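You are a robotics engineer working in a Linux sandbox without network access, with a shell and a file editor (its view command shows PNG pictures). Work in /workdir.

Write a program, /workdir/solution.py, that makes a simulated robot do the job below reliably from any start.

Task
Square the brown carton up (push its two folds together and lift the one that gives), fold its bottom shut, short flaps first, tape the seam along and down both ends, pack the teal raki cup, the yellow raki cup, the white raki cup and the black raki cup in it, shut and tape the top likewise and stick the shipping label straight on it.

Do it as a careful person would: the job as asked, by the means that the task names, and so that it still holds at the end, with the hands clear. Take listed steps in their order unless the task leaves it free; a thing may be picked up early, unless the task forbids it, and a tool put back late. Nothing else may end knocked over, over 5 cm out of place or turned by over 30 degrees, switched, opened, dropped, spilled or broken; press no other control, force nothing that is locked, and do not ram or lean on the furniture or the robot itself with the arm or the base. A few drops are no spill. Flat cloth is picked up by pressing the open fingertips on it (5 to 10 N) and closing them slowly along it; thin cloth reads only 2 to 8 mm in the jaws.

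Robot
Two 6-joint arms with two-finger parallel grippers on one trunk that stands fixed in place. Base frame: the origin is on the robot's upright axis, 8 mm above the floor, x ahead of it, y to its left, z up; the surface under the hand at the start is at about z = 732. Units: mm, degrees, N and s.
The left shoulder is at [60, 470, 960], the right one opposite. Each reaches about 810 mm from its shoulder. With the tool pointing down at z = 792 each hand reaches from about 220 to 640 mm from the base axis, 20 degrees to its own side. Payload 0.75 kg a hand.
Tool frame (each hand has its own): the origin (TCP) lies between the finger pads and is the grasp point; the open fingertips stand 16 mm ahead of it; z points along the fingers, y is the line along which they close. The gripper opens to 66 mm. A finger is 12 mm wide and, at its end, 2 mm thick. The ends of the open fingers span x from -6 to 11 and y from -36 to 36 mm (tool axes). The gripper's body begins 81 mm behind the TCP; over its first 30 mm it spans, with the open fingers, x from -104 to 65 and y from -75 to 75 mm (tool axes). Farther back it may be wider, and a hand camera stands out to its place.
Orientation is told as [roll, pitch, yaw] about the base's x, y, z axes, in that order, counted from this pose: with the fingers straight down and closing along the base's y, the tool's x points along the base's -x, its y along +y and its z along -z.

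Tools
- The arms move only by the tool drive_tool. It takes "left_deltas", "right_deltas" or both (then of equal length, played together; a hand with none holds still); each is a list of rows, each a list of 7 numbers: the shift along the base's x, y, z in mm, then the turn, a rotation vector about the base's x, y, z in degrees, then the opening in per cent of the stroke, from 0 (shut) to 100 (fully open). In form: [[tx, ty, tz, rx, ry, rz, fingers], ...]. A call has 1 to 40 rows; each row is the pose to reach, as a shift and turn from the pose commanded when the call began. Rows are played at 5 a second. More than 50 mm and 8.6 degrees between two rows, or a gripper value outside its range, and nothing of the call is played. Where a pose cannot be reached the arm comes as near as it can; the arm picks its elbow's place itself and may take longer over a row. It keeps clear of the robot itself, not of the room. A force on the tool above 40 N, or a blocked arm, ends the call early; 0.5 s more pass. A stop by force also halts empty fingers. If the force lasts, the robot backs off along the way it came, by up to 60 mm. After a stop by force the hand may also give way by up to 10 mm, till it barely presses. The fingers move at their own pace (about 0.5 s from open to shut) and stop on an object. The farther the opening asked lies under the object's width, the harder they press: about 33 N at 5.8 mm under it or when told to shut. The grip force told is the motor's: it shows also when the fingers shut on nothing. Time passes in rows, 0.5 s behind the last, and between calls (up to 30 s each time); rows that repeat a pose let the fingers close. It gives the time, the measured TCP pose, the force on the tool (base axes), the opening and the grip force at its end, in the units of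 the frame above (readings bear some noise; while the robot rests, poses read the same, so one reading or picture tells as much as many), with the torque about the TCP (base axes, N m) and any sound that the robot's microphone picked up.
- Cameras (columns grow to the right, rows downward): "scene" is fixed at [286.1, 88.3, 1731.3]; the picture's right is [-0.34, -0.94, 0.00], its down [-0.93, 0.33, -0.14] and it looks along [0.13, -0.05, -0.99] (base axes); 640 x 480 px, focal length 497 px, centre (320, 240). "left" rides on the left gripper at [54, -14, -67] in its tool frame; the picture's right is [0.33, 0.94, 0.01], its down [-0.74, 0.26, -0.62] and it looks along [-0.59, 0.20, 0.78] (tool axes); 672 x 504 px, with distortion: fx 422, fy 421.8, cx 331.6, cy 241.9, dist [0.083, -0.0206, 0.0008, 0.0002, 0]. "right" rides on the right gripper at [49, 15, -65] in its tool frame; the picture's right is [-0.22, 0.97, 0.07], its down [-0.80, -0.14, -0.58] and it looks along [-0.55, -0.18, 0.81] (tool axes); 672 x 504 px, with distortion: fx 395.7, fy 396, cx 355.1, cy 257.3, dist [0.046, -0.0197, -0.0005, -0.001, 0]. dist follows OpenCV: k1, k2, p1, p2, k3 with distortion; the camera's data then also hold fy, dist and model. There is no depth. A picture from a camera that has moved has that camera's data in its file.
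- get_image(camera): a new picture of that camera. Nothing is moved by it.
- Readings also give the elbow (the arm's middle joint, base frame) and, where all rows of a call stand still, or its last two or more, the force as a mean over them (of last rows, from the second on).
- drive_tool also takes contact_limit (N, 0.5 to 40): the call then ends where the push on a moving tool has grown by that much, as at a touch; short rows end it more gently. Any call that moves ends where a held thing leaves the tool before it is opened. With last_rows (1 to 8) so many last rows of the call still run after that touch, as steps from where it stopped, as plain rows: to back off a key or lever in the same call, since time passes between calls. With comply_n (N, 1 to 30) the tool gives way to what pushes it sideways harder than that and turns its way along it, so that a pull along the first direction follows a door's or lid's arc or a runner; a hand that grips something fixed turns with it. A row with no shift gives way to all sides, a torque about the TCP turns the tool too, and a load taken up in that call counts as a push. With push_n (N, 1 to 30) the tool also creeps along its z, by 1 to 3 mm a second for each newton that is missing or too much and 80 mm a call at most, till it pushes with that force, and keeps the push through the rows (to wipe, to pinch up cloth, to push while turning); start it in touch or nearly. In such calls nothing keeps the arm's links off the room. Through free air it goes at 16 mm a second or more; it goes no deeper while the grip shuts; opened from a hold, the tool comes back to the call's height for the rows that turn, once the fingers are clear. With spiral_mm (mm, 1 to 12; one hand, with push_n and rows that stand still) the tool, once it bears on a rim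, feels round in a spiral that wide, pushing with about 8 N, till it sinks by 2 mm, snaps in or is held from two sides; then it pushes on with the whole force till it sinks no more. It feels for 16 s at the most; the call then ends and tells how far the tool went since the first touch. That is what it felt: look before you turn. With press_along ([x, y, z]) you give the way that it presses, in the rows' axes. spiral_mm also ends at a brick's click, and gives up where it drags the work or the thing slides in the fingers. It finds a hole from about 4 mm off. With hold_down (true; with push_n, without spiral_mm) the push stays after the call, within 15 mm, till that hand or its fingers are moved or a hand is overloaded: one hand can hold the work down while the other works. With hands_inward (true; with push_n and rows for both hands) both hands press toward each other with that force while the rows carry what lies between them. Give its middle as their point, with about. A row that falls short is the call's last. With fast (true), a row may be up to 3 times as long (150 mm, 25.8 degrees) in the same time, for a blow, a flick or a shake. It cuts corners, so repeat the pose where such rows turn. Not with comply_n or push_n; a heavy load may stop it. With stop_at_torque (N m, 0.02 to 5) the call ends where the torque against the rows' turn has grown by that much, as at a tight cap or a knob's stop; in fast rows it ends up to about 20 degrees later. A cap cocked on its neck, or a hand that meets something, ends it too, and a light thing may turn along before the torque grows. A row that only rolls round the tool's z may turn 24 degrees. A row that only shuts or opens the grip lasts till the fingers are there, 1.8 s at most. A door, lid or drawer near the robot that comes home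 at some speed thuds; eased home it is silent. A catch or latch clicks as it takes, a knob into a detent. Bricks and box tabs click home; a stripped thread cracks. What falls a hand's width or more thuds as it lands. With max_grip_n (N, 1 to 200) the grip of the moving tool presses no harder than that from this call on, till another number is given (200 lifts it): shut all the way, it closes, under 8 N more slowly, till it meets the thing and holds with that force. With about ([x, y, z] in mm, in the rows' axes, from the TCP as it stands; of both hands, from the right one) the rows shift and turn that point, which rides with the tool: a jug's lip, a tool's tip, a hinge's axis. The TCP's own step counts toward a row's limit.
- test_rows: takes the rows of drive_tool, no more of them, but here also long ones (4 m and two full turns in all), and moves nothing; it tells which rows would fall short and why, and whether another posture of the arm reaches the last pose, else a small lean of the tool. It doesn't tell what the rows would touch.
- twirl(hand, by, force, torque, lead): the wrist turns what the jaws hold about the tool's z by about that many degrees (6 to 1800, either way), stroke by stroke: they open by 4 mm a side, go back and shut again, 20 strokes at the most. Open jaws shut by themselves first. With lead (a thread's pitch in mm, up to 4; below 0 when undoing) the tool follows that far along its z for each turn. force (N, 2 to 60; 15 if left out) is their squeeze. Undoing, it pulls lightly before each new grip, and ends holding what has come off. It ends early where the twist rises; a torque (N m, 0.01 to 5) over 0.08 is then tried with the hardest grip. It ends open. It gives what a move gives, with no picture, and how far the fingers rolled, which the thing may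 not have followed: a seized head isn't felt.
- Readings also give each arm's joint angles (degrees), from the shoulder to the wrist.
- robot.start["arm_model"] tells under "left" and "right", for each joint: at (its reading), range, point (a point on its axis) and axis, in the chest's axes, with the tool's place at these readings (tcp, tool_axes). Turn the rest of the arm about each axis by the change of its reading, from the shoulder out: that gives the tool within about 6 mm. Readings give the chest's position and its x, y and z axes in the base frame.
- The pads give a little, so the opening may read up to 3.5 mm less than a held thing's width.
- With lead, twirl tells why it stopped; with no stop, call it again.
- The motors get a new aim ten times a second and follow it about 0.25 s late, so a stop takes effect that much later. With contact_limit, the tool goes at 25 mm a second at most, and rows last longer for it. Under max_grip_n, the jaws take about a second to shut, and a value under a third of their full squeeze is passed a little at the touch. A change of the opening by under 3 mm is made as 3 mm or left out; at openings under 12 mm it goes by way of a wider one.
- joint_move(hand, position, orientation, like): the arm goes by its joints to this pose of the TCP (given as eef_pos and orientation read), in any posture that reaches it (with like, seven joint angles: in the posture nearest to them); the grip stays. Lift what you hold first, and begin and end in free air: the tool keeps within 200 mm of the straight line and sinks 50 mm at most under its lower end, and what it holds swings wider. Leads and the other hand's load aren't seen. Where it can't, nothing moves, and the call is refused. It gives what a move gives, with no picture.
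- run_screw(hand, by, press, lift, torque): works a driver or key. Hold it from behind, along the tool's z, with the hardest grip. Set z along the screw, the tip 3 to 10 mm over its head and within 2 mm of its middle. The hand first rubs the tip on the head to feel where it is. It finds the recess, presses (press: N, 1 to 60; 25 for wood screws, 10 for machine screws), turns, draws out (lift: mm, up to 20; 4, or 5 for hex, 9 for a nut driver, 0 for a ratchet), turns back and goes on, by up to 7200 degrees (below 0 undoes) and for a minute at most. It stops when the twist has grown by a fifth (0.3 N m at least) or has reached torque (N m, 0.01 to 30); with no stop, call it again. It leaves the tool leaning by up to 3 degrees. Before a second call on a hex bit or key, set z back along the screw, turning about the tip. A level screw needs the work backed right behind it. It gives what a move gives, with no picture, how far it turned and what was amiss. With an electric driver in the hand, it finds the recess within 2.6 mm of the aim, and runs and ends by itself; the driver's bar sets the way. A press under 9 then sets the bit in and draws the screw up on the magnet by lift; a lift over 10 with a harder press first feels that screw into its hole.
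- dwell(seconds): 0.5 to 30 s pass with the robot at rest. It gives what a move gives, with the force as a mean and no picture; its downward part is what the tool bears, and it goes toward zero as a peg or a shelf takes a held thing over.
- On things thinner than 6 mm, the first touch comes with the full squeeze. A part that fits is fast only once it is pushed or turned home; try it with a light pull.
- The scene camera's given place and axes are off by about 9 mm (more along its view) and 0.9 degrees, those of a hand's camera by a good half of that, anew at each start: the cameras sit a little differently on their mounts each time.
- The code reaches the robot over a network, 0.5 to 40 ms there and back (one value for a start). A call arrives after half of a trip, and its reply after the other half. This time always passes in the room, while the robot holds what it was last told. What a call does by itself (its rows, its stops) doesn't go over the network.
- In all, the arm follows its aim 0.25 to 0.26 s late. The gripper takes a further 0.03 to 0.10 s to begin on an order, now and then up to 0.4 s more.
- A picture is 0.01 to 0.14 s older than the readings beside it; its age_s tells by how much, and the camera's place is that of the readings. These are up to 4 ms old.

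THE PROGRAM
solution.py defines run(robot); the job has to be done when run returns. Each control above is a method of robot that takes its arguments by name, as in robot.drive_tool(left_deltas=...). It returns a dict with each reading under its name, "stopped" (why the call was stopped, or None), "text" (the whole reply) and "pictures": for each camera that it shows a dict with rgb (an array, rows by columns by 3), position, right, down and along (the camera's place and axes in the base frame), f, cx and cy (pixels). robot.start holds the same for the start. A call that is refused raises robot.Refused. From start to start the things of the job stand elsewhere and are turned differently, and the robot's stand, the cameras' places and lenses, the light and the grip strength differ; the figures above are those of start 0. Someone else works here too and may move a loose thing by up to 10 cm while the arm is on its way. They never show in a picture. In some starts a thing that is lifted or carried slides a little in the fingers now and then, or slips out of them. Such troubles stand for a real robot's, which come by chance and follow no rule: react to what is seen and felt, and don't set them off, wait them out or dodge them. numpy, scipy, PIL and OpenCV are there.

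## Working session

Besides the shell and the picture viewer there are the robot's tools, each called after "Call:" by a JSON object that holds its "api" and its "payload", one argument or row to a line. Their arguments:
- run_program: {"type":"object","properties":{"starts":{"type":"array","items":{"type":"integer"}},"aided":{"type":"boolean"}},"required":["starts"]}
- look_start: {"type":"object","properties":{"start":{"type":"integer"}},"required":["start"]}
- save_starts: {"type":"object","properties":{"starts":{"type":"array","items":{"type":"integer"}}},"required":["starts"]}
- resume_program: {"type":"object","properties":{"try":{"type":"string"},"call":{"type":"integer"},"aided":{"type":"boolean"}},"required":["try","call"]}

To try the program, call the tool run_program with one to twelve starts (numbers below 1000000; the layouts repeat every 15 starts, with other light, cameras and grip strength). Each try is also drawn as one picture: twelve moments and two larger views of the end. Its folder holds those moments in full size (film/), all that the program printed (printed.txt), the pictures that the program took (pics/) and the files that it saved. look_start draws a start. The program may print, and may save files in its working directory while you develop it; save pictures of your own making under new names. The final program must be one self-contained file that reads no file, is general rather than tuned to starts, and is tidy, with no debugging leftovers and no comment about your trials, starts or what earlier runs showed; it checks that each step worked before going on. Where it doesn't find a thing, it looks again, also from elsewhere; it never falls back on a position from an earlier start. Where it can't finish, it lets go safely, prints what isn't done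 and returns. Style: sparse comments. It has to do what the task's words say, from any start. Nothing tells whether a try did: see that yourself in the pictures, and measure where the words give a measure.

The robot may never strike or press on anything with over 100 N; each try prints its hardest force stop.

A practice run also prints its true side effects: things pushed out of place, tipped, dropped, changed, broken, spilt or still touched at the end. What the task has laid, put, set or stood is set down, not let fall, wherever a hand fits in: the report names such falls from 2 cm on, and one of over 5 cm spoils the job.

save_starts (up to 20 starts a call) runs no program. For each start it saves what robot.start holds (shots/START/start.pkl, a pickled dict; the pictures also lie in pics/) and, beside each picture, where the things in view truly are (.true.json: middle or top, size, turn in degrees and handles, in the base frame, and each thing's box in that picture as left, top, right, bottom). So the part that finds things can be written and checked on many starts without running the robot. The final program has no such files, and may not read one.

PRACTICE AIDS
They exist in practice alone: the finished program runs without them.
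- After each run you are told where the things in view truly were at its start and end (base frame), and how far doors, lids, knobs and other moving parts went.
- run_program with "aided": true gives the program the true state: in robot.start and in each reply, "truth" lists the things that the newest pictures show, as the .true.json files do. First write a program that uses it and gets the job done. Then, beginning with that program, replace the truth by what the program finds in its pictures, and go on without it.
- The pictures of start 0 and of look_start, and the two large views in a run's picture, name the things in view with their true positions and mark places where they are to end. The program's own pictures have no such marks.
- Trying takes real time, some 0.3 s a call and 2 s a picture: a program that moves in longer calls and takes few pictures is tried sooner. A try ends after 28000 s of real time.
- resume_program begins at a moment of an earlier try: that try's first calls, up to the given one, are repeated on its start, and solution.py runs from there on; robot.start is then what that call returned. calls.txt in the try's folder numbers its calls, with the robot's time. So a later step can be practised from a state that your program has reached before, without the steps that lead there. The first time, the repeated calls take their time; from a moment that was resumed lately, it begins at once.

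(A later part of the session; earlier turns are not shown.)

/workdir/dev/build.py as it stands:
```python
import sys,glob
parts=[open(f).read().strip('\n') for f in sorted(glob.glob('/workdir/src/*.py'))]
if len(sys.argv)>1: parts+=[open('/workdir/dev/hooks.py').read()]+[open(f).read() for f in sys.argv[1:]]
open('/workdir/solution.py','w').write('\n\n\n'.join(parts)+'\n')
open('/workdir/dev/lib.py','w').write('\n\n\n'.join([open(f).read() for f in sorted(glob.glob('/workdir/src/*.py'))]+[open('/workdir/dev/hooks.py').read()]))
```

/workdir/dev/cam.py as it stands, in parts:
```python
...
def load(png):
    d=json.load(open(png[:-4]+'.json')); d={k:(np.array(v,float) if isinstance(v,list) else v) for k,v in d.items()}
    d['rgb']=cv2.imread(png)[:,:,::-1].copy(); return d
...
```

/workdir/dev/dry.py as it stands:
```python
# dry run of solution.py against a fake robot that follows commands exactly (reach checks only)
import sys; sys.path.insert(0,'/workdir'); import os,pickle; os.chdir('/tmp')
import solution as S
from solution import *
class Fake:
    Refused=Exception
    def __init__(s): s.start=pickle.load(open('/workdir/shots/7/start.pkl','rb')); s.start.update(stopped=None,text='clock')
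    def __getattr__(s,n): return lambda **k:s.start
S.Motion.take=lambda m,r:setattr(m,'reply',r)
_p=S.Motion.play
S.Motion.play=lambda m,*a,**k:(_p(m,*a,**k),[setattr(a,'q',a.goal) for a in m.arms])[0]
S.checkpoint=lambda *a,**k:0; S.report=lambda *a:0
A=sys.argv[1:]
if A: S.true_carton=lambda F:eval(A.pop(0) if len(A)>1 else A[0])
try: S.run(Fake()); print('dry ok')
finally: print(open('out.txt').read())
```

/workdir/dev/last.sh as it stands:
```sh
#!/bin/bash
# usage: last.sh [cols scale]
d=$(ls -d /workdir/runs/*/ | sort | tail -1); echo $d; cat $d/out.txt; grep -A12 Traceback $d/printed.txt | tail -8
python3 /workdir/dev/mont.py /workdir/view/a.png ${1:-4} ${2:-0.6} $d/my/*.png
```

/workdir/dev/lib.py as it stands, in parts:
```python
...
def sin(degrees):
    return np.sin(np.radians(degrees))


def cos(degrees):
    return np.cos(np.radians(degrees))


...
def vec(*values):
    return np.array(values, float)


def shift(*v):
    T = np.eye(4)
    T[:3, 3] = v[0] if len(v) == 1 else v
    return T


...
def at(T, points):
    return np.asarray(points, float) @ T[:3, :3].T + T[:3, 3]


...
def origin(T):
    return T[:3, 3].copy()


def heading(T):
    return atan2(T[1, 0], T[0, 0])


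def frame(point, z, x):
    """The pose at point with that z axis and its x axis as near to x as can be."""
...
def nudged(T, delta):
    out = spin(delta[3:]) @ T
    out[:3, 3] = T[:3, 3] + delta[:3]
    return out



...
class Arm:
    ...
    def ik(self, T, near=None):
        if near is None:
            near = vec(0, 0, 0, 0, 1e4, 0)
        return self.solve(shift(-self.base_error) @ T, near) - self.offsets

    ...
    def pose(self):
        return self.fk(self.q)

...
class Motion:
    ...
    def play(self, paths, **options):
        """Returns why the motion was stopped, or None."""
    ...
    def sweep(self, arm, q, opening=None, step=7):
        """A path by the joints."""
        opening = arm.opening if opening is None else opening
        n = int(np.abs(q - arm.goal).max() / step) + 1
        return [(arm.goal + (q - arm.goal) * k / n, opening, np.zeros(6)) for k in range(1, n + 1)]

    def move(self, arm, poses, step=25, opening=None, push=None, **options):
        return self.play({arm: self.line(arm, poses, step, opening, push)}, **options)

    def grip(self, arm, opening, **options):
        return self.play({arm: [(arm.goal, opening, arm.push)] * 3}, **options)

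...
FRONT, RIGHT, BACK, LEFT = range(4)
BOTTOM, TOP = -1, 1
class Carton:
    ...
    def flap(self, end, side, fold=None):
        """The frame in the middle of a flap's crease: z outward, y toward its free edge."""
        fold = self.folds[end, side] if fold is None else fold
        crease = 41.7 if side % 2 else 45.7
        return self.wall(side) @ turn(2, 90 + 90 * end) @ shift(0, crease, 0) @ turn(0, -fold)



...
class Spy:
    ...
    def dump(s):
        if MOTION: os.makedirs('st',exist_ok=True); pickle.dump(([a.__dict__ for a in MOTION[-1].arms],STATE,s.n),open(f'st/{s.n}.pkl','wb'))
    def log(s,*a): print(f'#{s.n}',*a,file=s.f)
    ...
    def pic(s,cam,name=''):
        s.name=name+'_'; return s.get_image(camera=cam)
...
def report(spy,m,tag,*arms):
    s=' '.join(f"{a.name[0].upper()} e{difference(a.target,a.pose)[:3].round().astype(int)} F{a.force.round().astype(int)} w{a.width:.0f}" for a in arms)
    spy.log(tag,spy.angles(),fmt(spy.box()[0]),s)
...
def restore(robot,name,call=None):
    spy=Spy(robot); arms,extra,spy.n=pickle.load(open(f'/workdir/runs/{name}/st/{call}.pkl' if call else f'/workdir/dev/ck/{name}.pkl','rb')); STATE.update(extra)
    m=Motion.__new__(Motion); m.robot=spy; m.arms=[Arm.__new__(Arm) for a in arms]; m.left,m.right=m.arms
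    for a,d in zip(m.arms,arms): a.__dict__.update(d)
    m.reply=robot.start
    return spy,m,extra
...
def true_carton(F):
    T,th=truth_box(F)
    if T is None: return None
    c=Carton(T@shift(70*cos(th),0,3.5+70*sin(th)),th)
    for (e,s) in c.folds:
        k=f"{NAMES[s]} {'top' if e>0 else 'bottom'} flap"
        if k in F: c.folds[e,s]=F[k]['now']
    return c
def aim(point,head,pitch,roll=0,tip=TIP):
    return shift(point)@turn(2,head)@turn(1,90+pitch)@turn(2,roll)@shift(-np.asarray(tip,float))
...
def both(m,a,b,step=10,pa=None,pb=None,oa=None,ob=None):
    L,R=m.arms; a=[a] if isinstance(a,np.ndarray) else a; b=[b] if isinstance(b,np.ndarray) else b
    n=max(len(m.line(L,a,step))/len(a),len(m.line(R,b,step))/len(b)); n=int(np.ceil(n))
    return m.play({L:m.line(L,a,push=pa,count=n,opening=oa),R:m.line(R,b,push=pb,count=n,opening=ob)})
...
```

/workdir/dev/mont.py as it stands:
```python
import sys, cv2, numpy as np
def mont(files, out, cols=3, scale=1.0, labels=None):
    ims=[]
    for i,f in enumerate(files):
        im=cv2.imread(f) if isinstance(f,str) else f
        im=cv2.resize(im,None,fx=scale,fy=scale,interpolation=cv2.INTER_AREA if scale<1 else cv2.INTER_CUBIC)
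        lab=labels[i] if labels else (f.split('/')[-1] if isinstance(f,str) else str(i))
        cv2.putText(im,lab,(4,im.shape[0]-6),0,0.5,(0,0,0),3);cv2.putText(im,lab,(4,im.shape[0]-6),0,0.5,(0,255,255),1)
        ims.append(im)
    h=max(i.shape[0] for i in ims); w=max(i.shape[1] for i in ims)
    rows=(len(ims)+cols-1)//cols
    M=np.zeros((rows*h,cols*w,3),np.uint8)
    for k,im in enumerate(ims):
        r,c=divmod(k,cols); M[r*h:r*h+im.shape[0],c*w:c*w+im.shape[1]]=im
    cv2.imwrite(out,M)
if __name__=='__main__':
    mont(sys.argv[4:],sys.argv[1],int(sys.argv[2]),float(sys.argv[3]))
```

Call:
{"api": "resume_program", "payload": {
  "try": "037_start7",
  "call": 80,
  "aided": true
}}

```text
start 7: the program ran to its end; ended at 245 s after 28 calls; force stops 1, the hardest at 41 N; side effects: none; picture: runs/038_start7/film.png
truly, at the start (base frame, mm): brown carton middle [472.0, 71.0, 751.0], turned -90.0 degrees; teal raki cup middle [374.0, -305.0, 774.0], turned -58.0 degrees; brown carton inside top [432.0, 71.0, 823.0], turned -90.0 degrees; yellow raki cup middle [446.0, -394.0, 774.0], turned 70.0 degrees; white raki cup middle [393.0, -216.0, 774.0], turned 126.0 degrees; black raki cup middle [278.0, -176.0, 774.0], turned 14.0 degrees; shipping label middle [570.0, -307.0, 825.0], turned -116.0 degrees; brown carton left bottom flap middle [394.0, 96.0, 758.0], turned to 0.0 degrees (shut 90.0, open 0.0); brown carton front bottom flap middle [390.0, 70.0, 751.0], turned to 0.0 degrees (shut 90.0, open 0.0); brown carton back bottom flap middle [391.0, -69.0, 760.0], turned to 0.0 degrees (shut 90.0, open 0.0); brown carton left wall middle [472.0, 96.0, 758.0], turned to 2.0 degrees (shut 90.0, open 0.0); brown carton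 back wall middle [473.0, -69.0, 760.0], turned to 178.0 degrees (shut 90.0, open 0.0); label feeder middle [594.0, -319.0, 787.0], turned -116.0 degrees; brown carton right wall middle [473.0, -94.0, 754.0], turned to 2.0 degrees (shut 90.0, open 0.0); brown carton left top flap middle [549.0, 97.0, 758.0], turned to 0.0 degrees (shut 90.0, open 0.0); brown carton front top flap middle [553.0, 71.0, 751.0], turned to 0.0 degrees (shut 90.0, open 0.0)
truly, at the end (base frame, mm): brown carton middle [325.0, 44.0, 866.0], turned -84.0 degrees; teal raki cup middle [374.0, -305.0, 774.0], turned -58.0 degrees; brown carton inside top [396.0, 52.0, 906.0], turned -84.0 degrees; white raki cup middle [393.0, -216.0, 774.0], turned 126.0 degrees; black raki cup middle [278.0, -176.0, 774.0], turned 14.0 degrees; shipping label middle [570.0, -307.0, 825.0], turned -116.0 degrees; brown carton left bottom flap middle [390.0, 113.0, 911.0], turned to 85.8 degrees (shut 90.0, open 0.0); brown carton right bottom flap middle [403.0, -9.0, 911.0], turned to 85.6 degrees (shut 90.0, open 0.0); brown carton left wall middle [386.0, 148.0, 866.0], turned to 89.8 degrees (shut 90.0, open 0.0); brown carton right wall middle [407.0, -44.0, 866.0], turned to 89.8 degrees (shut 90.0, open 0.0); brown carton back bottom flap middle [451.0, 58.0, 944.0], turned to 27.4 degrees (shut 90.0, open 0.0); brown carton front bottom flap middle [348.0, 47.0, 939.0], turned to 40.4 degrees (shut 90.0, open 0.0); brown carton back wall middle [468.0, 60.0, 866.0], turned to 90.2 degrees (shut 90.0, open 0.0); brown carton left top flap middle [386.0, 148.0, 789.0], turned to -0.0 degrees (shut 90.0, open 0.0); brown carton right top flap middle [407.0, -44.0, 789.0], turned to 0.0 degrees (shut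 90.0, open 0.0); brown carton back top flap middle [467.0, 60.0, 785.0], turned to 1.0 degrees (shut 90.0, open 0.0)
truly, parts that move: brown carton left bottom flap turns from 90 (shut) to 0 (open) degrees: 0 at the start, -0.1 to 108.1 on the way, 85.8 at the end; brown carton front bottom flap turns from 90 (shut) to 0 (open) degrees: 0 at the start, 0 to 74.6 on the way, 40.4 at the end; brown carton back bottom flap turns from 90 (shut) to 0 (open) degrees: 0 at the start, -0.1 to 53.8 on the way, 27.4 at the end; brown carton left wall turns from 90 (shut) to 0 (open) degrees: 2 at the start, 2 to 90 on the way, 89.8 at the end; brown carton back wall turns from 90 (shut) to 0 (open) degrees: 178 at the start, 90 to 178 on the way, 90.2 at the end; brown carton right wall turns from 90 (shut) to 0 (open) degrees: 2 at the start, 2 to 90 on the way, 89.8 at the end; brown carton left top flap turns from 90 (shut) to 0 (open) degrees: 0 at the start, 0 to 0 on the way, -0 at the end; brown carton front top flap turns from 90 (shut) to 0 (open) degrees: 0 at the start, -0.5 to 0 on the way, -0.5 at the end
```

```bash
cd /workdir && dev/last.sh 3 0.7 | grep -v '^#[0-9]* \[' | tail -18
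```

```text
/workdir/runs/038_start7/
#85 pinch wall  88  88  92 bot LRFB 108 108   1  -0 top  -0   0   ?   1 [327  50 866][-90   0 -88] L e[ 0  1 -5] F[ 1 -1  6] w66 R e[ 0  1 -2] F[-2 -3  1] w3
#86 long10 wall  88  88  92 bot LRFB 108 108   8  -0 top  -0   0   ?   1 [327  50 866][-90   0 -88] L e[ 0  1 -5] F[ 0 -2  5] w66 R e[-2  0 -2] F[-2 -1  3] w3
#87 long20 wall  87  87  93 bot LRFB 108 108  17  -0 top  -0   0   ?   1 [327  50 866][-90   0 -88] L e[ 0  2 -5] F[ 0 -2  5] w66 R e[-3  1 -1] F[-2 -1  3] w3
#88 long30 wall  87  87  93 bot LRFB 108 108  28  -0 top  -0   0   ?   1 [327  50 866][-90   0 -88] L e[ 0  2 -6] F[ 1 -1  5] w66 R e[-2  1 -1] F[-4 -3  3] w3
#89 long38 wall  87  87  93 bot LRFB 108 108  35  -0 top  -0   0   ?   1 [327  50 866][-90   0 -88] L e[ 0  2 -6] F[ 1 -1  5] w66 R e[-3  1 -1] F[-3 -2  3] w3
#90 Lout wall  89  89  91 bot LRFB  86  83  34  -0 top  -0   0   ?   1 [327  51 867][-90   0 -88] L e[ 3  3 -1] F[-3  4 -1] w66 R e[-2  2  0] F[-2  0  2] w3
#92 long55 wall  89  89  91 bot LRFB  88  86  52  -0 top  -0   0   ?   1 [328  50 866][-90   0 -88] R e[-1  0  0] F[ 0 -1  3] w3
#93 long70 wall  89  89  91 bot LRFB  88  88  68  -0 top  -0   0   ?   1 [328  49 866][-90   0 -88] R e[0 0 0] F[-3 -2  5] w3
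#94 long78 wall  89  89  91 bot LRFB  89  88  72  -0 top  -0   0   ?   1 [332  50 869][-91   1 -89] R e[2 0 5] F[-3 -3  8] w3
#98 pinch wall  89  89  91 bot LRFB  89  88  72   2 top  -0   0   ?   1 [331  49 869][-91   1 -88] L e[4 1 0] F[ 0 -1  1] w3 R e[ 2 -1  5] F[-4 -3  9] w3
#99 long20 wall  89  89  91 bot LRFB  88  88  71  19 top  -0   0   ?  -1 [329  50 867][-90   0 -88] L e[ 5  4 -1] F[ 6 -2  0] w3 R e[-1  0  5] F[-5 -2  8] w3
#100 long40 wall  89  89  91 bot LRFB  88  88  71  39 top  -0   0   ?  -1 [329  50 867][-90   0 -88] L e[ 5  4 -1] F[ 6 -3  1] w3 R e[-1  0  5] F[-5 -3  9] w3
#101 long60 wall  89  89  91 bot LRFB  89  88  72  54 top  -0   0   ?   0 [329  50 866][-90   0 -88] L e[6 4 3] F[ 4 -1  7] w3 R e[-1  1  4] F[-6 -3 10] w3
#102 >> stopped in row 13 (left hand): the force on the tool passed its limit at 41 N (the readings are from after the stop); the commanded pose is now the measured one
#102 long78 wall  90  90  90 bot LRFB  89 104  75  42 top  -0   0   ?   2 [330  50 866][-90   0 -88] L e[0 0 0] F[-1  2  8] w15 R e[1 1 2] F[-2  0  6] w2
#106 free wall  90  90  90 bot LRFB  86  86  40  27 top  -0   0   ?   ? [323  44 866][-90   0 -84] 
```

View /workdir/view/a.png

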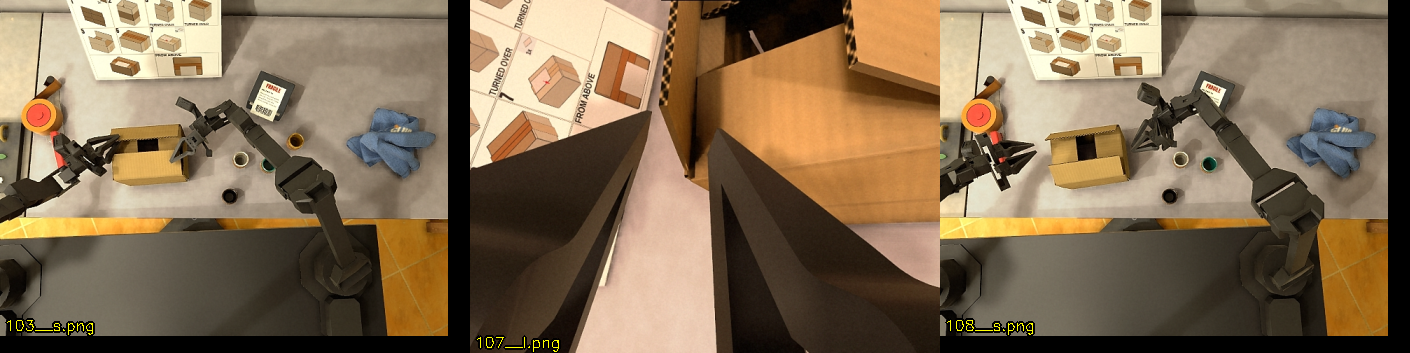

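```bash
cd /workdir && grep '^#[0-9]* \[' runs/038_start7/out.txt; python3 dev/dry.py "Carton(shift(399,49,866)@turn(2,-88)@turn(0,-90),89)" 2>&1 | grep '^#[0-9]* \[' | tail -5; sed -n '100,104p' runs/038_start7/calls.txt | cut -c1-300; python3 -c "
import pickle
s=pickle.load(open('shots/7/start.pkl','rb')); print(s['arm_model']['left']['range'])"
```

```text
#83 [ 38.7   7.  110.5  70.   45.2 -90.6]
#92 [ 33.4  39.9  78.8  77.6  79.4 -52.4]
#93 [ 32.2  47.1  73.2  82.5  86.8 -42.4]
#94 [ 31.6  49.9  71.2  85.7  89.7 -38.1]
#96 [17.4 16.9 96.2 64.9 59.7 80. ]
#99 [ 26.5  15.7 107.2  80.5  37.6  51.6]
#100 [ 30.5  12.5 119.  113.8  29.1   4.7]
#101 [ 34.3  14.7 127.5 151.   38.3 -44.2]
#102 [ 35.9  18.7 130.9 165.9  56.4 -66.6]
#96 [17.1 15.9 97.2 65.1 59.5 79.7]
#99 [ 27.   14.8 108.5  81.6  37.2  50.5]
#100 [ 31.2  11.8 120.2 115.4  29.1   3.2]
#101 [ 35.   14.4 128.6 151.7  38.7 -46.4]
#102 [ 37.3  21.7 132.1 165.5  57.  -73.3]
100 231.2 s drive_tool
101 234.6 s drive_tool
102 237.9 s drive_tool
103 238.0 s get_image
104 241.4 s drive_tool
[[-175.0, 175.0], [-104.0, 70.0], [0.0, 0.0], [2.0, 178.0], [-175.0, 175.0], [-105.0, 126.0], [-175.0, 175.0]]
```

```bash
cd /workdir && cat > exp/long.py <<'EOF'
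def run(robot):
    spy,m,e=restore(robot,'038_start7',93); L,R=m.arms; c=true_carton(spy.fresh); zt=749.7
    def long(side,f,s,back=0,r=52):
        u=c.pose[:3,0]; F=c.flap(BOTTOM,side,f); z=-F[:3,1]*cos(55)-u*np.sign(s)*sin(55)
        return frame(at(F,[0,r,0])+u*s,z,-F[:3,1])@shift(0,0,-back)
    u=c.pose[:3,0]
    m.move(L,shift(0,130,30)@L.target)
    m.play({L:m.sweep(L,L.ik(long(BACK,0,-78,120),vec(0,0,0,0,-1e4,0)),24)}); m.move(L,long(BACK,0,-78),8); m.grip(L,0); report(spy,m,'pinch',L,R)
    for f in (20,40,55,66):
        m.move(L,long(BACK,f,-78),6,push=np.r_[0,0,-2,u*150*min(1,f/30)]); report(spy,m,f'long{f}',L,R); spy.log(L.q)
    both(m,long(BACK,42,-78),long(FRONT,42,75)); P=c.pose.copy()
    for k in range(5):
        c.pose=nudged(P,np.r_[0,20*k/4,5,0,0,-48*k/4]); both(m,long(BACK,42,-78),long(FRONT,42,75))
    c.pose[2,3]-=5; both(m,long(BACK,42,-78),long(FRONT,42,75),3); report(spy,m,'turned',L,R); spy.log(L.q,R.q)
    m.play({a:[(a.goal,20,a.push)]*3 for a in m.arms}); both(m,long(BACK,42,-78,70),long(FRONT,42,75,70)); report(spy,m,'free')
    both(m,shift(-40,90,80)@L.target,shift(0,0,60)@R.target)
    c=true_carton(spy.fresh); u=c.pose[:3,0]; w=c.pose[:3,2]; top=origin(c.pose)+47.5*Z; hd=heading(c.pose)+180
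    G=lambda h:aim(top+Z*(h+3),hd,55)
    m.play({R:m.sweep(R,R.ik(G(100)),66)}); m.move(R,G(65))
    for k in range(2):
        m.move(R,G(0),5,push=[0,0,-6]); report(spy,m,'press',R); m.move(R,G(55),8); report(spy,m,'up',R)
    c=true_carton(spy.fresh); u=c.pose[:3,0]; top=origin(c.pose)+47.5*Z; hd=heading(c.pose)+180
    G=lambda h:aim(top-u*40+Z*(h+5),hd+48,35)
    m.move(R,G(60)); spy.log(R.q); m.move(R,G(0),5,push=[0,0,-8]); report(spy,m,'hold',R); spy.log(R.q); spy.pic('right'); spy.pic('scene'); spy.dump()
EOF
python3 dev/build.py exp/long.py; python3 dev/dry.py "Carton(shift(399,49,866)@turn(2,-88)@turn(0,-90),89)" "Carton(shift(399,69,866)@turn(2,-136)@turn(0,-90),89)" 2>&1 | cut -c1-200 | grep -v wall | tail -12
```

```text
dry ok
#98 [ 26.6  14.6 108.9 -98.4 -40.2  50.2]
#99 [ 30.8  11.6 120.5 -64.8 -32.1   3.2]
#100 [ 33.7  12.9 127.3 -35.8 -37.7 -35.9]
#101 [ 35.5  16.1 130.7 -22.5 -47.2 -56.7]
#108 [  21.9   40.8   70.9 -109.6  -80.4   22.2] [ 59.1  20.3 107.6 149.9  15.5 -99.1]
#118 [ 45.   41.6  56.2  53.5  50.7 -63.7]
#119 [ 45.   44.8  61.9  60.2  45.3 -73.6]
```

Call:
{"api": "resume_program", "payload": {
  "try": "038_start7",
  "call": 93,
  "aided": true
}}

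```text
start 7: the program ran to its end; ended at 271 s after 28 calls; force stops 0; side effects: pk carton front bottom is still touched; pk carton back bottom is still touched; picture: runs/039_start7/film.png
truly, at the start (base frame, mm): brown carton middle [472.0, 71.0, 751.0], turned -90.0 degrees; teal raki cup middle [374.0, -305.0, 774.0], turned -58.0 degrees; brown carton inside top [432.0, 71.0, 823.0], turned -90.0 degrees; yellow raki cup middle [446.0, -394.0, 774.0], turned 70.0 degrees; white raki cup middle [393.0, -216.0, 774.0], turned 126.0 degrees; black raki cup middle [278.0, -176.0, 774.0], turned 14.0 degrees; shipping label middle [570.0, -307.0, 825.0], turned -116.0 degrees; brown carton left bottom flap middle [394.0, 96.0, 758.0], turned to 0.0 degrees (shut 90.0, open 0.0); brown carton front bottom flap middle [390.0, 70.0, 751.0], turned to 0.0 degrees (shut 90.0, open 0.0); brown carton back bottom flap middle [391.0, -69.0, 760.0], turned to 0.0 degrees (shut 90.0, open 0.0); brown carton left wall middle [472.0, 96.0, 758.0], turned to 2.0 degrees (shut 90.0, open 0.0); brown carton back wall middle [473.0, -69.0, 760.0], turned to 178.0 degrees (shut 90.0, open 0.0); label feeder middle [594.0, -319.0, 787.0], turned -116.0 degrees; brown carton right wall middle [473.0, -94.0, 754.0], turned to 2.0 degrees (shut 90.0, open 0.0); brown carton left top flap middle [549.0, 97.0, 758.0], turned to 0.0 degrees (shut 90.0, open 0.0); brown carton front top flap middle [553.0, 71.0, 751.0], turned to 0.0 degrees (shut 90.0, open 0.0)
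truly, at the end (base frame, mm): brown carton middle [370.0, 113.0, 868.0], turned -135.0 degrees; teal raki cup middle [374.0, -305.0, 774.0], turned -58.0 degrees; brown carton inside top [421.0, 63.0, 907.0], turned -135.0 degrees; yellow raki cup middle [446.0, -394.0, 774.0], turned 70.0 degrees; white raki cup middle [393.0, -216.0, 774.0], turned 126.0 degrees; black raki cup middle [278.0, -176.0, 774.0], turned 14.0 degrees; shipping label middle [570.0, -307.0, 825.0], turned -116.0 degrees; brown carton back bottom flap middle [459.0, 27.0, 943.0], turned to 34.1 degrees (shut 90.0, open 0.0); brown carton front bottom flap middle [388.0, 97.0, 940.0], turned to 42.2 degrees (shut 90.0, open 0.0); brown carton left bottom flap middle [465.0, 106.0, 911.0], turned to 85.4 degrees (shut 90.0, open 0.0); brown carton right bottom flap middle [378.0, 20.0, 913.0], turned to 86.4 degrees (shut 90.0, open 0.0); brown carton right wall middle [353.0, -6.0, 869.0], turned to 90.4 degrees (shut 90.0, open 0.0); brown carton front top flap middle [369.0, 112.0, 786.0], turned to 0.8 degrees (shut 90.0, open 0.0); brown carton right top flap middle [351.0, -6.0, 792.0], turned to 0.0 degrees (shut 90.0, open 0.0); red tape gun middle [521.0, 393.0, 779.0], turned 14.0 degrees; leaflet middle [780.0, 43.0, 882.0], turned -90.0 degrees
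truly, parts that move: brown carton left bottom flap turns from 90 (shut) to 0 (open) degrees: 0 at the start, 0 to 108.1 on the way, 85.4 at the end; brown carton front bottom flap turns from 90 (shut) to 0 (open) degrees: 0 at the start, 0 to 74.2 on the way, 42.2 at the end; brown carton back bottom flap turns from 90 (shut) to 0 (open) degrees: 0 at the start, -0.2 to 53.2 on the way, 34.1 at the end; brown carton left wall turns from 90 (shut) to 0 (open) degrees: 2 at the start, 2 to 2 on the way, 2 at the end; brown carton back wall turns from 90 (shut) to 0 (open) degrees: 178 at the start, 89.6 to 178 on the way, 89.6 at the end; brown carton right wall turns from 90 (shut) to 0 (open) degrees: 2 at the start, 2 to 90.4 on the way, 90.4 at the end; brown carton left top flap turns from 90 (shut) to 0 (open) degrees: 0 at the start, 0 to 0 on the way, 0 at the end; brown carton front top flap turns from 90 (shut) to 0 (open) degrees: 0 at the start, -5.3 to 1.2 on the way, 0.8 at the end
```

```bash
cd /workdir && dev/last.sh 3 0.7 | grep -v '^#[0-9]* \[' | tail -18
```

```text
/workdir/runs/039_start7/
#97 pinch wall  89   ?  91 bot LRFB  88  88  69  -0 top   ?   0   1   1 [329  49 866][-90   0 -88] L e[1 0 1] F[-1  1  0] w3 R e[0 0 0] F[-2 -2  3] w3
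#98 long20 wall  89   ?  91 bot LRFB  88  88  69  18 top   ?   0   1   1 [328  49 866][-90   0 -88] L e[2 0 2] F[ 3 -1  1] w3 R e[0 0 0] F[-3  0  3] w3
#99 long40 wall  89   ?  91 bot LRFB  88  88  69  38 top   ?   0   1   1 [328  49 866][-90   0 -88] L e[1 0 2] F[ 3 -1  1] w3 R e[0 0 0] F[-3 -1  4] w3
#100 long55 wall  89   ?  91 bot LRFB  88  88  69  53 top   ?   0   1   1 [329  49 866][-90   0 -88] L e[1 0 1] F[0 2 4] w3 R e[ 0  0 -1] F[-2 -1  3] w3
#101 long66 wall  90   ?  90 bot LRFB  89  89  74  53 top   ?   0  -5   1 [331  49 866][-88   0 -88] L e[ 5  1 13] F[-2  5 19] w5 R e[ 1 -1 -3] F[0 0 7] w2
#108 turned wall  90   ?  90 bot LRFB  86  86  42  41 top   ?   0   0   1 [351 124 867][ -90    0 -136] L e[1 1 1] F[1 1 1] w3 R e[-1  1 -1] F[0 0 2] w3
#110 free wall  90   ?  90 bot LRFB  86  85  39  28 top   ?   0   0   1 [347 127 866][ -90    0 -133] 
#114 press wall  90   ?  90 bot LRFB  86  86  47  27 top   ?   0  -4   4 [361 114 866][ -90    0 -133] R e[-11   9   5] F[-1  1  9] w66
#115 up wall  90   ?  90 bot LRFB  86  86  40  27 top   ?   0  -1   2 [363 109 866][ -90    0 -132] R e[-6  3  0] F[-1 -1 -1] w66
#116 press wall  90   ?  90 bot LRFB  86  86  40  27 top   ?   0  -2   2 [365 107 866][ -90    0 -132] R e[-8  7  3] F[0 2 7] w66
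#117 up wall  90   ?  90 bot LRFB  86  85  39  27 top   ?   0  -1   2 [365 105 866][ -90    0 -132] R e[-6  3 -1] F[-1  0  0] w66
#119 hold wall  90   ?  90 bot LRFB  85  86  42  34 top   ?   0   1   4 [369 114 868][ -90   -1 -135] R e[ 1  8 50] F[-1 -2 27] w63
```

View /workdir/view/a.png

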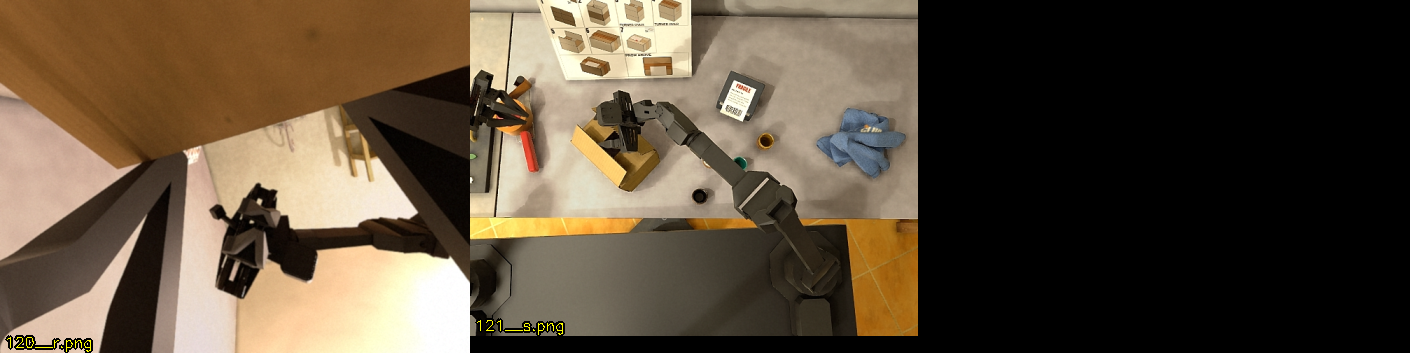

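```bash
cd /workdir && ls . exp dev src runs | head -120
```

```text
.:
dev
exp
pics
runs
shots
solution.py
src
start0
view

dev:
__pycache__
base0.py
build.py
cal.pkl
cam.py
ck
dry.py
errs.py
ex.py
fitarm.py
fitarm2.py
fitflat.py
fitlag.py
grid.py
hooks.py
kin.py
lag.py
last.sh
layouts.py
lib.py
mont.py

exp:
flap.py
fold.py
gun.py
lag.py
long.py
over.py
sq.py
stand.py
tape1.py
tape2.py
tape3.py

runs:
002_start0
003_start0
004_start1
005_start14
005_start3
005_start7
006_start7
007_start7
008_start7
009_start7
010_start7
011_start10
011_start7
012_start7
013_start7
014_start7
015_start7
016_start7
017_start7
018_start7
019_start7
020_start7
021_start7
022_start7
023_start7
024_start7
025_start7
026_start7
027_start7
028_start7
029_start7
030_start7
031_start7
032_start7
033_start7
034_start7
035_start7
036_start7
037_start7
038_start7
039_start7

src:
10_geometry.py
20_arm.py
30_camera.py
40_carton.py
```

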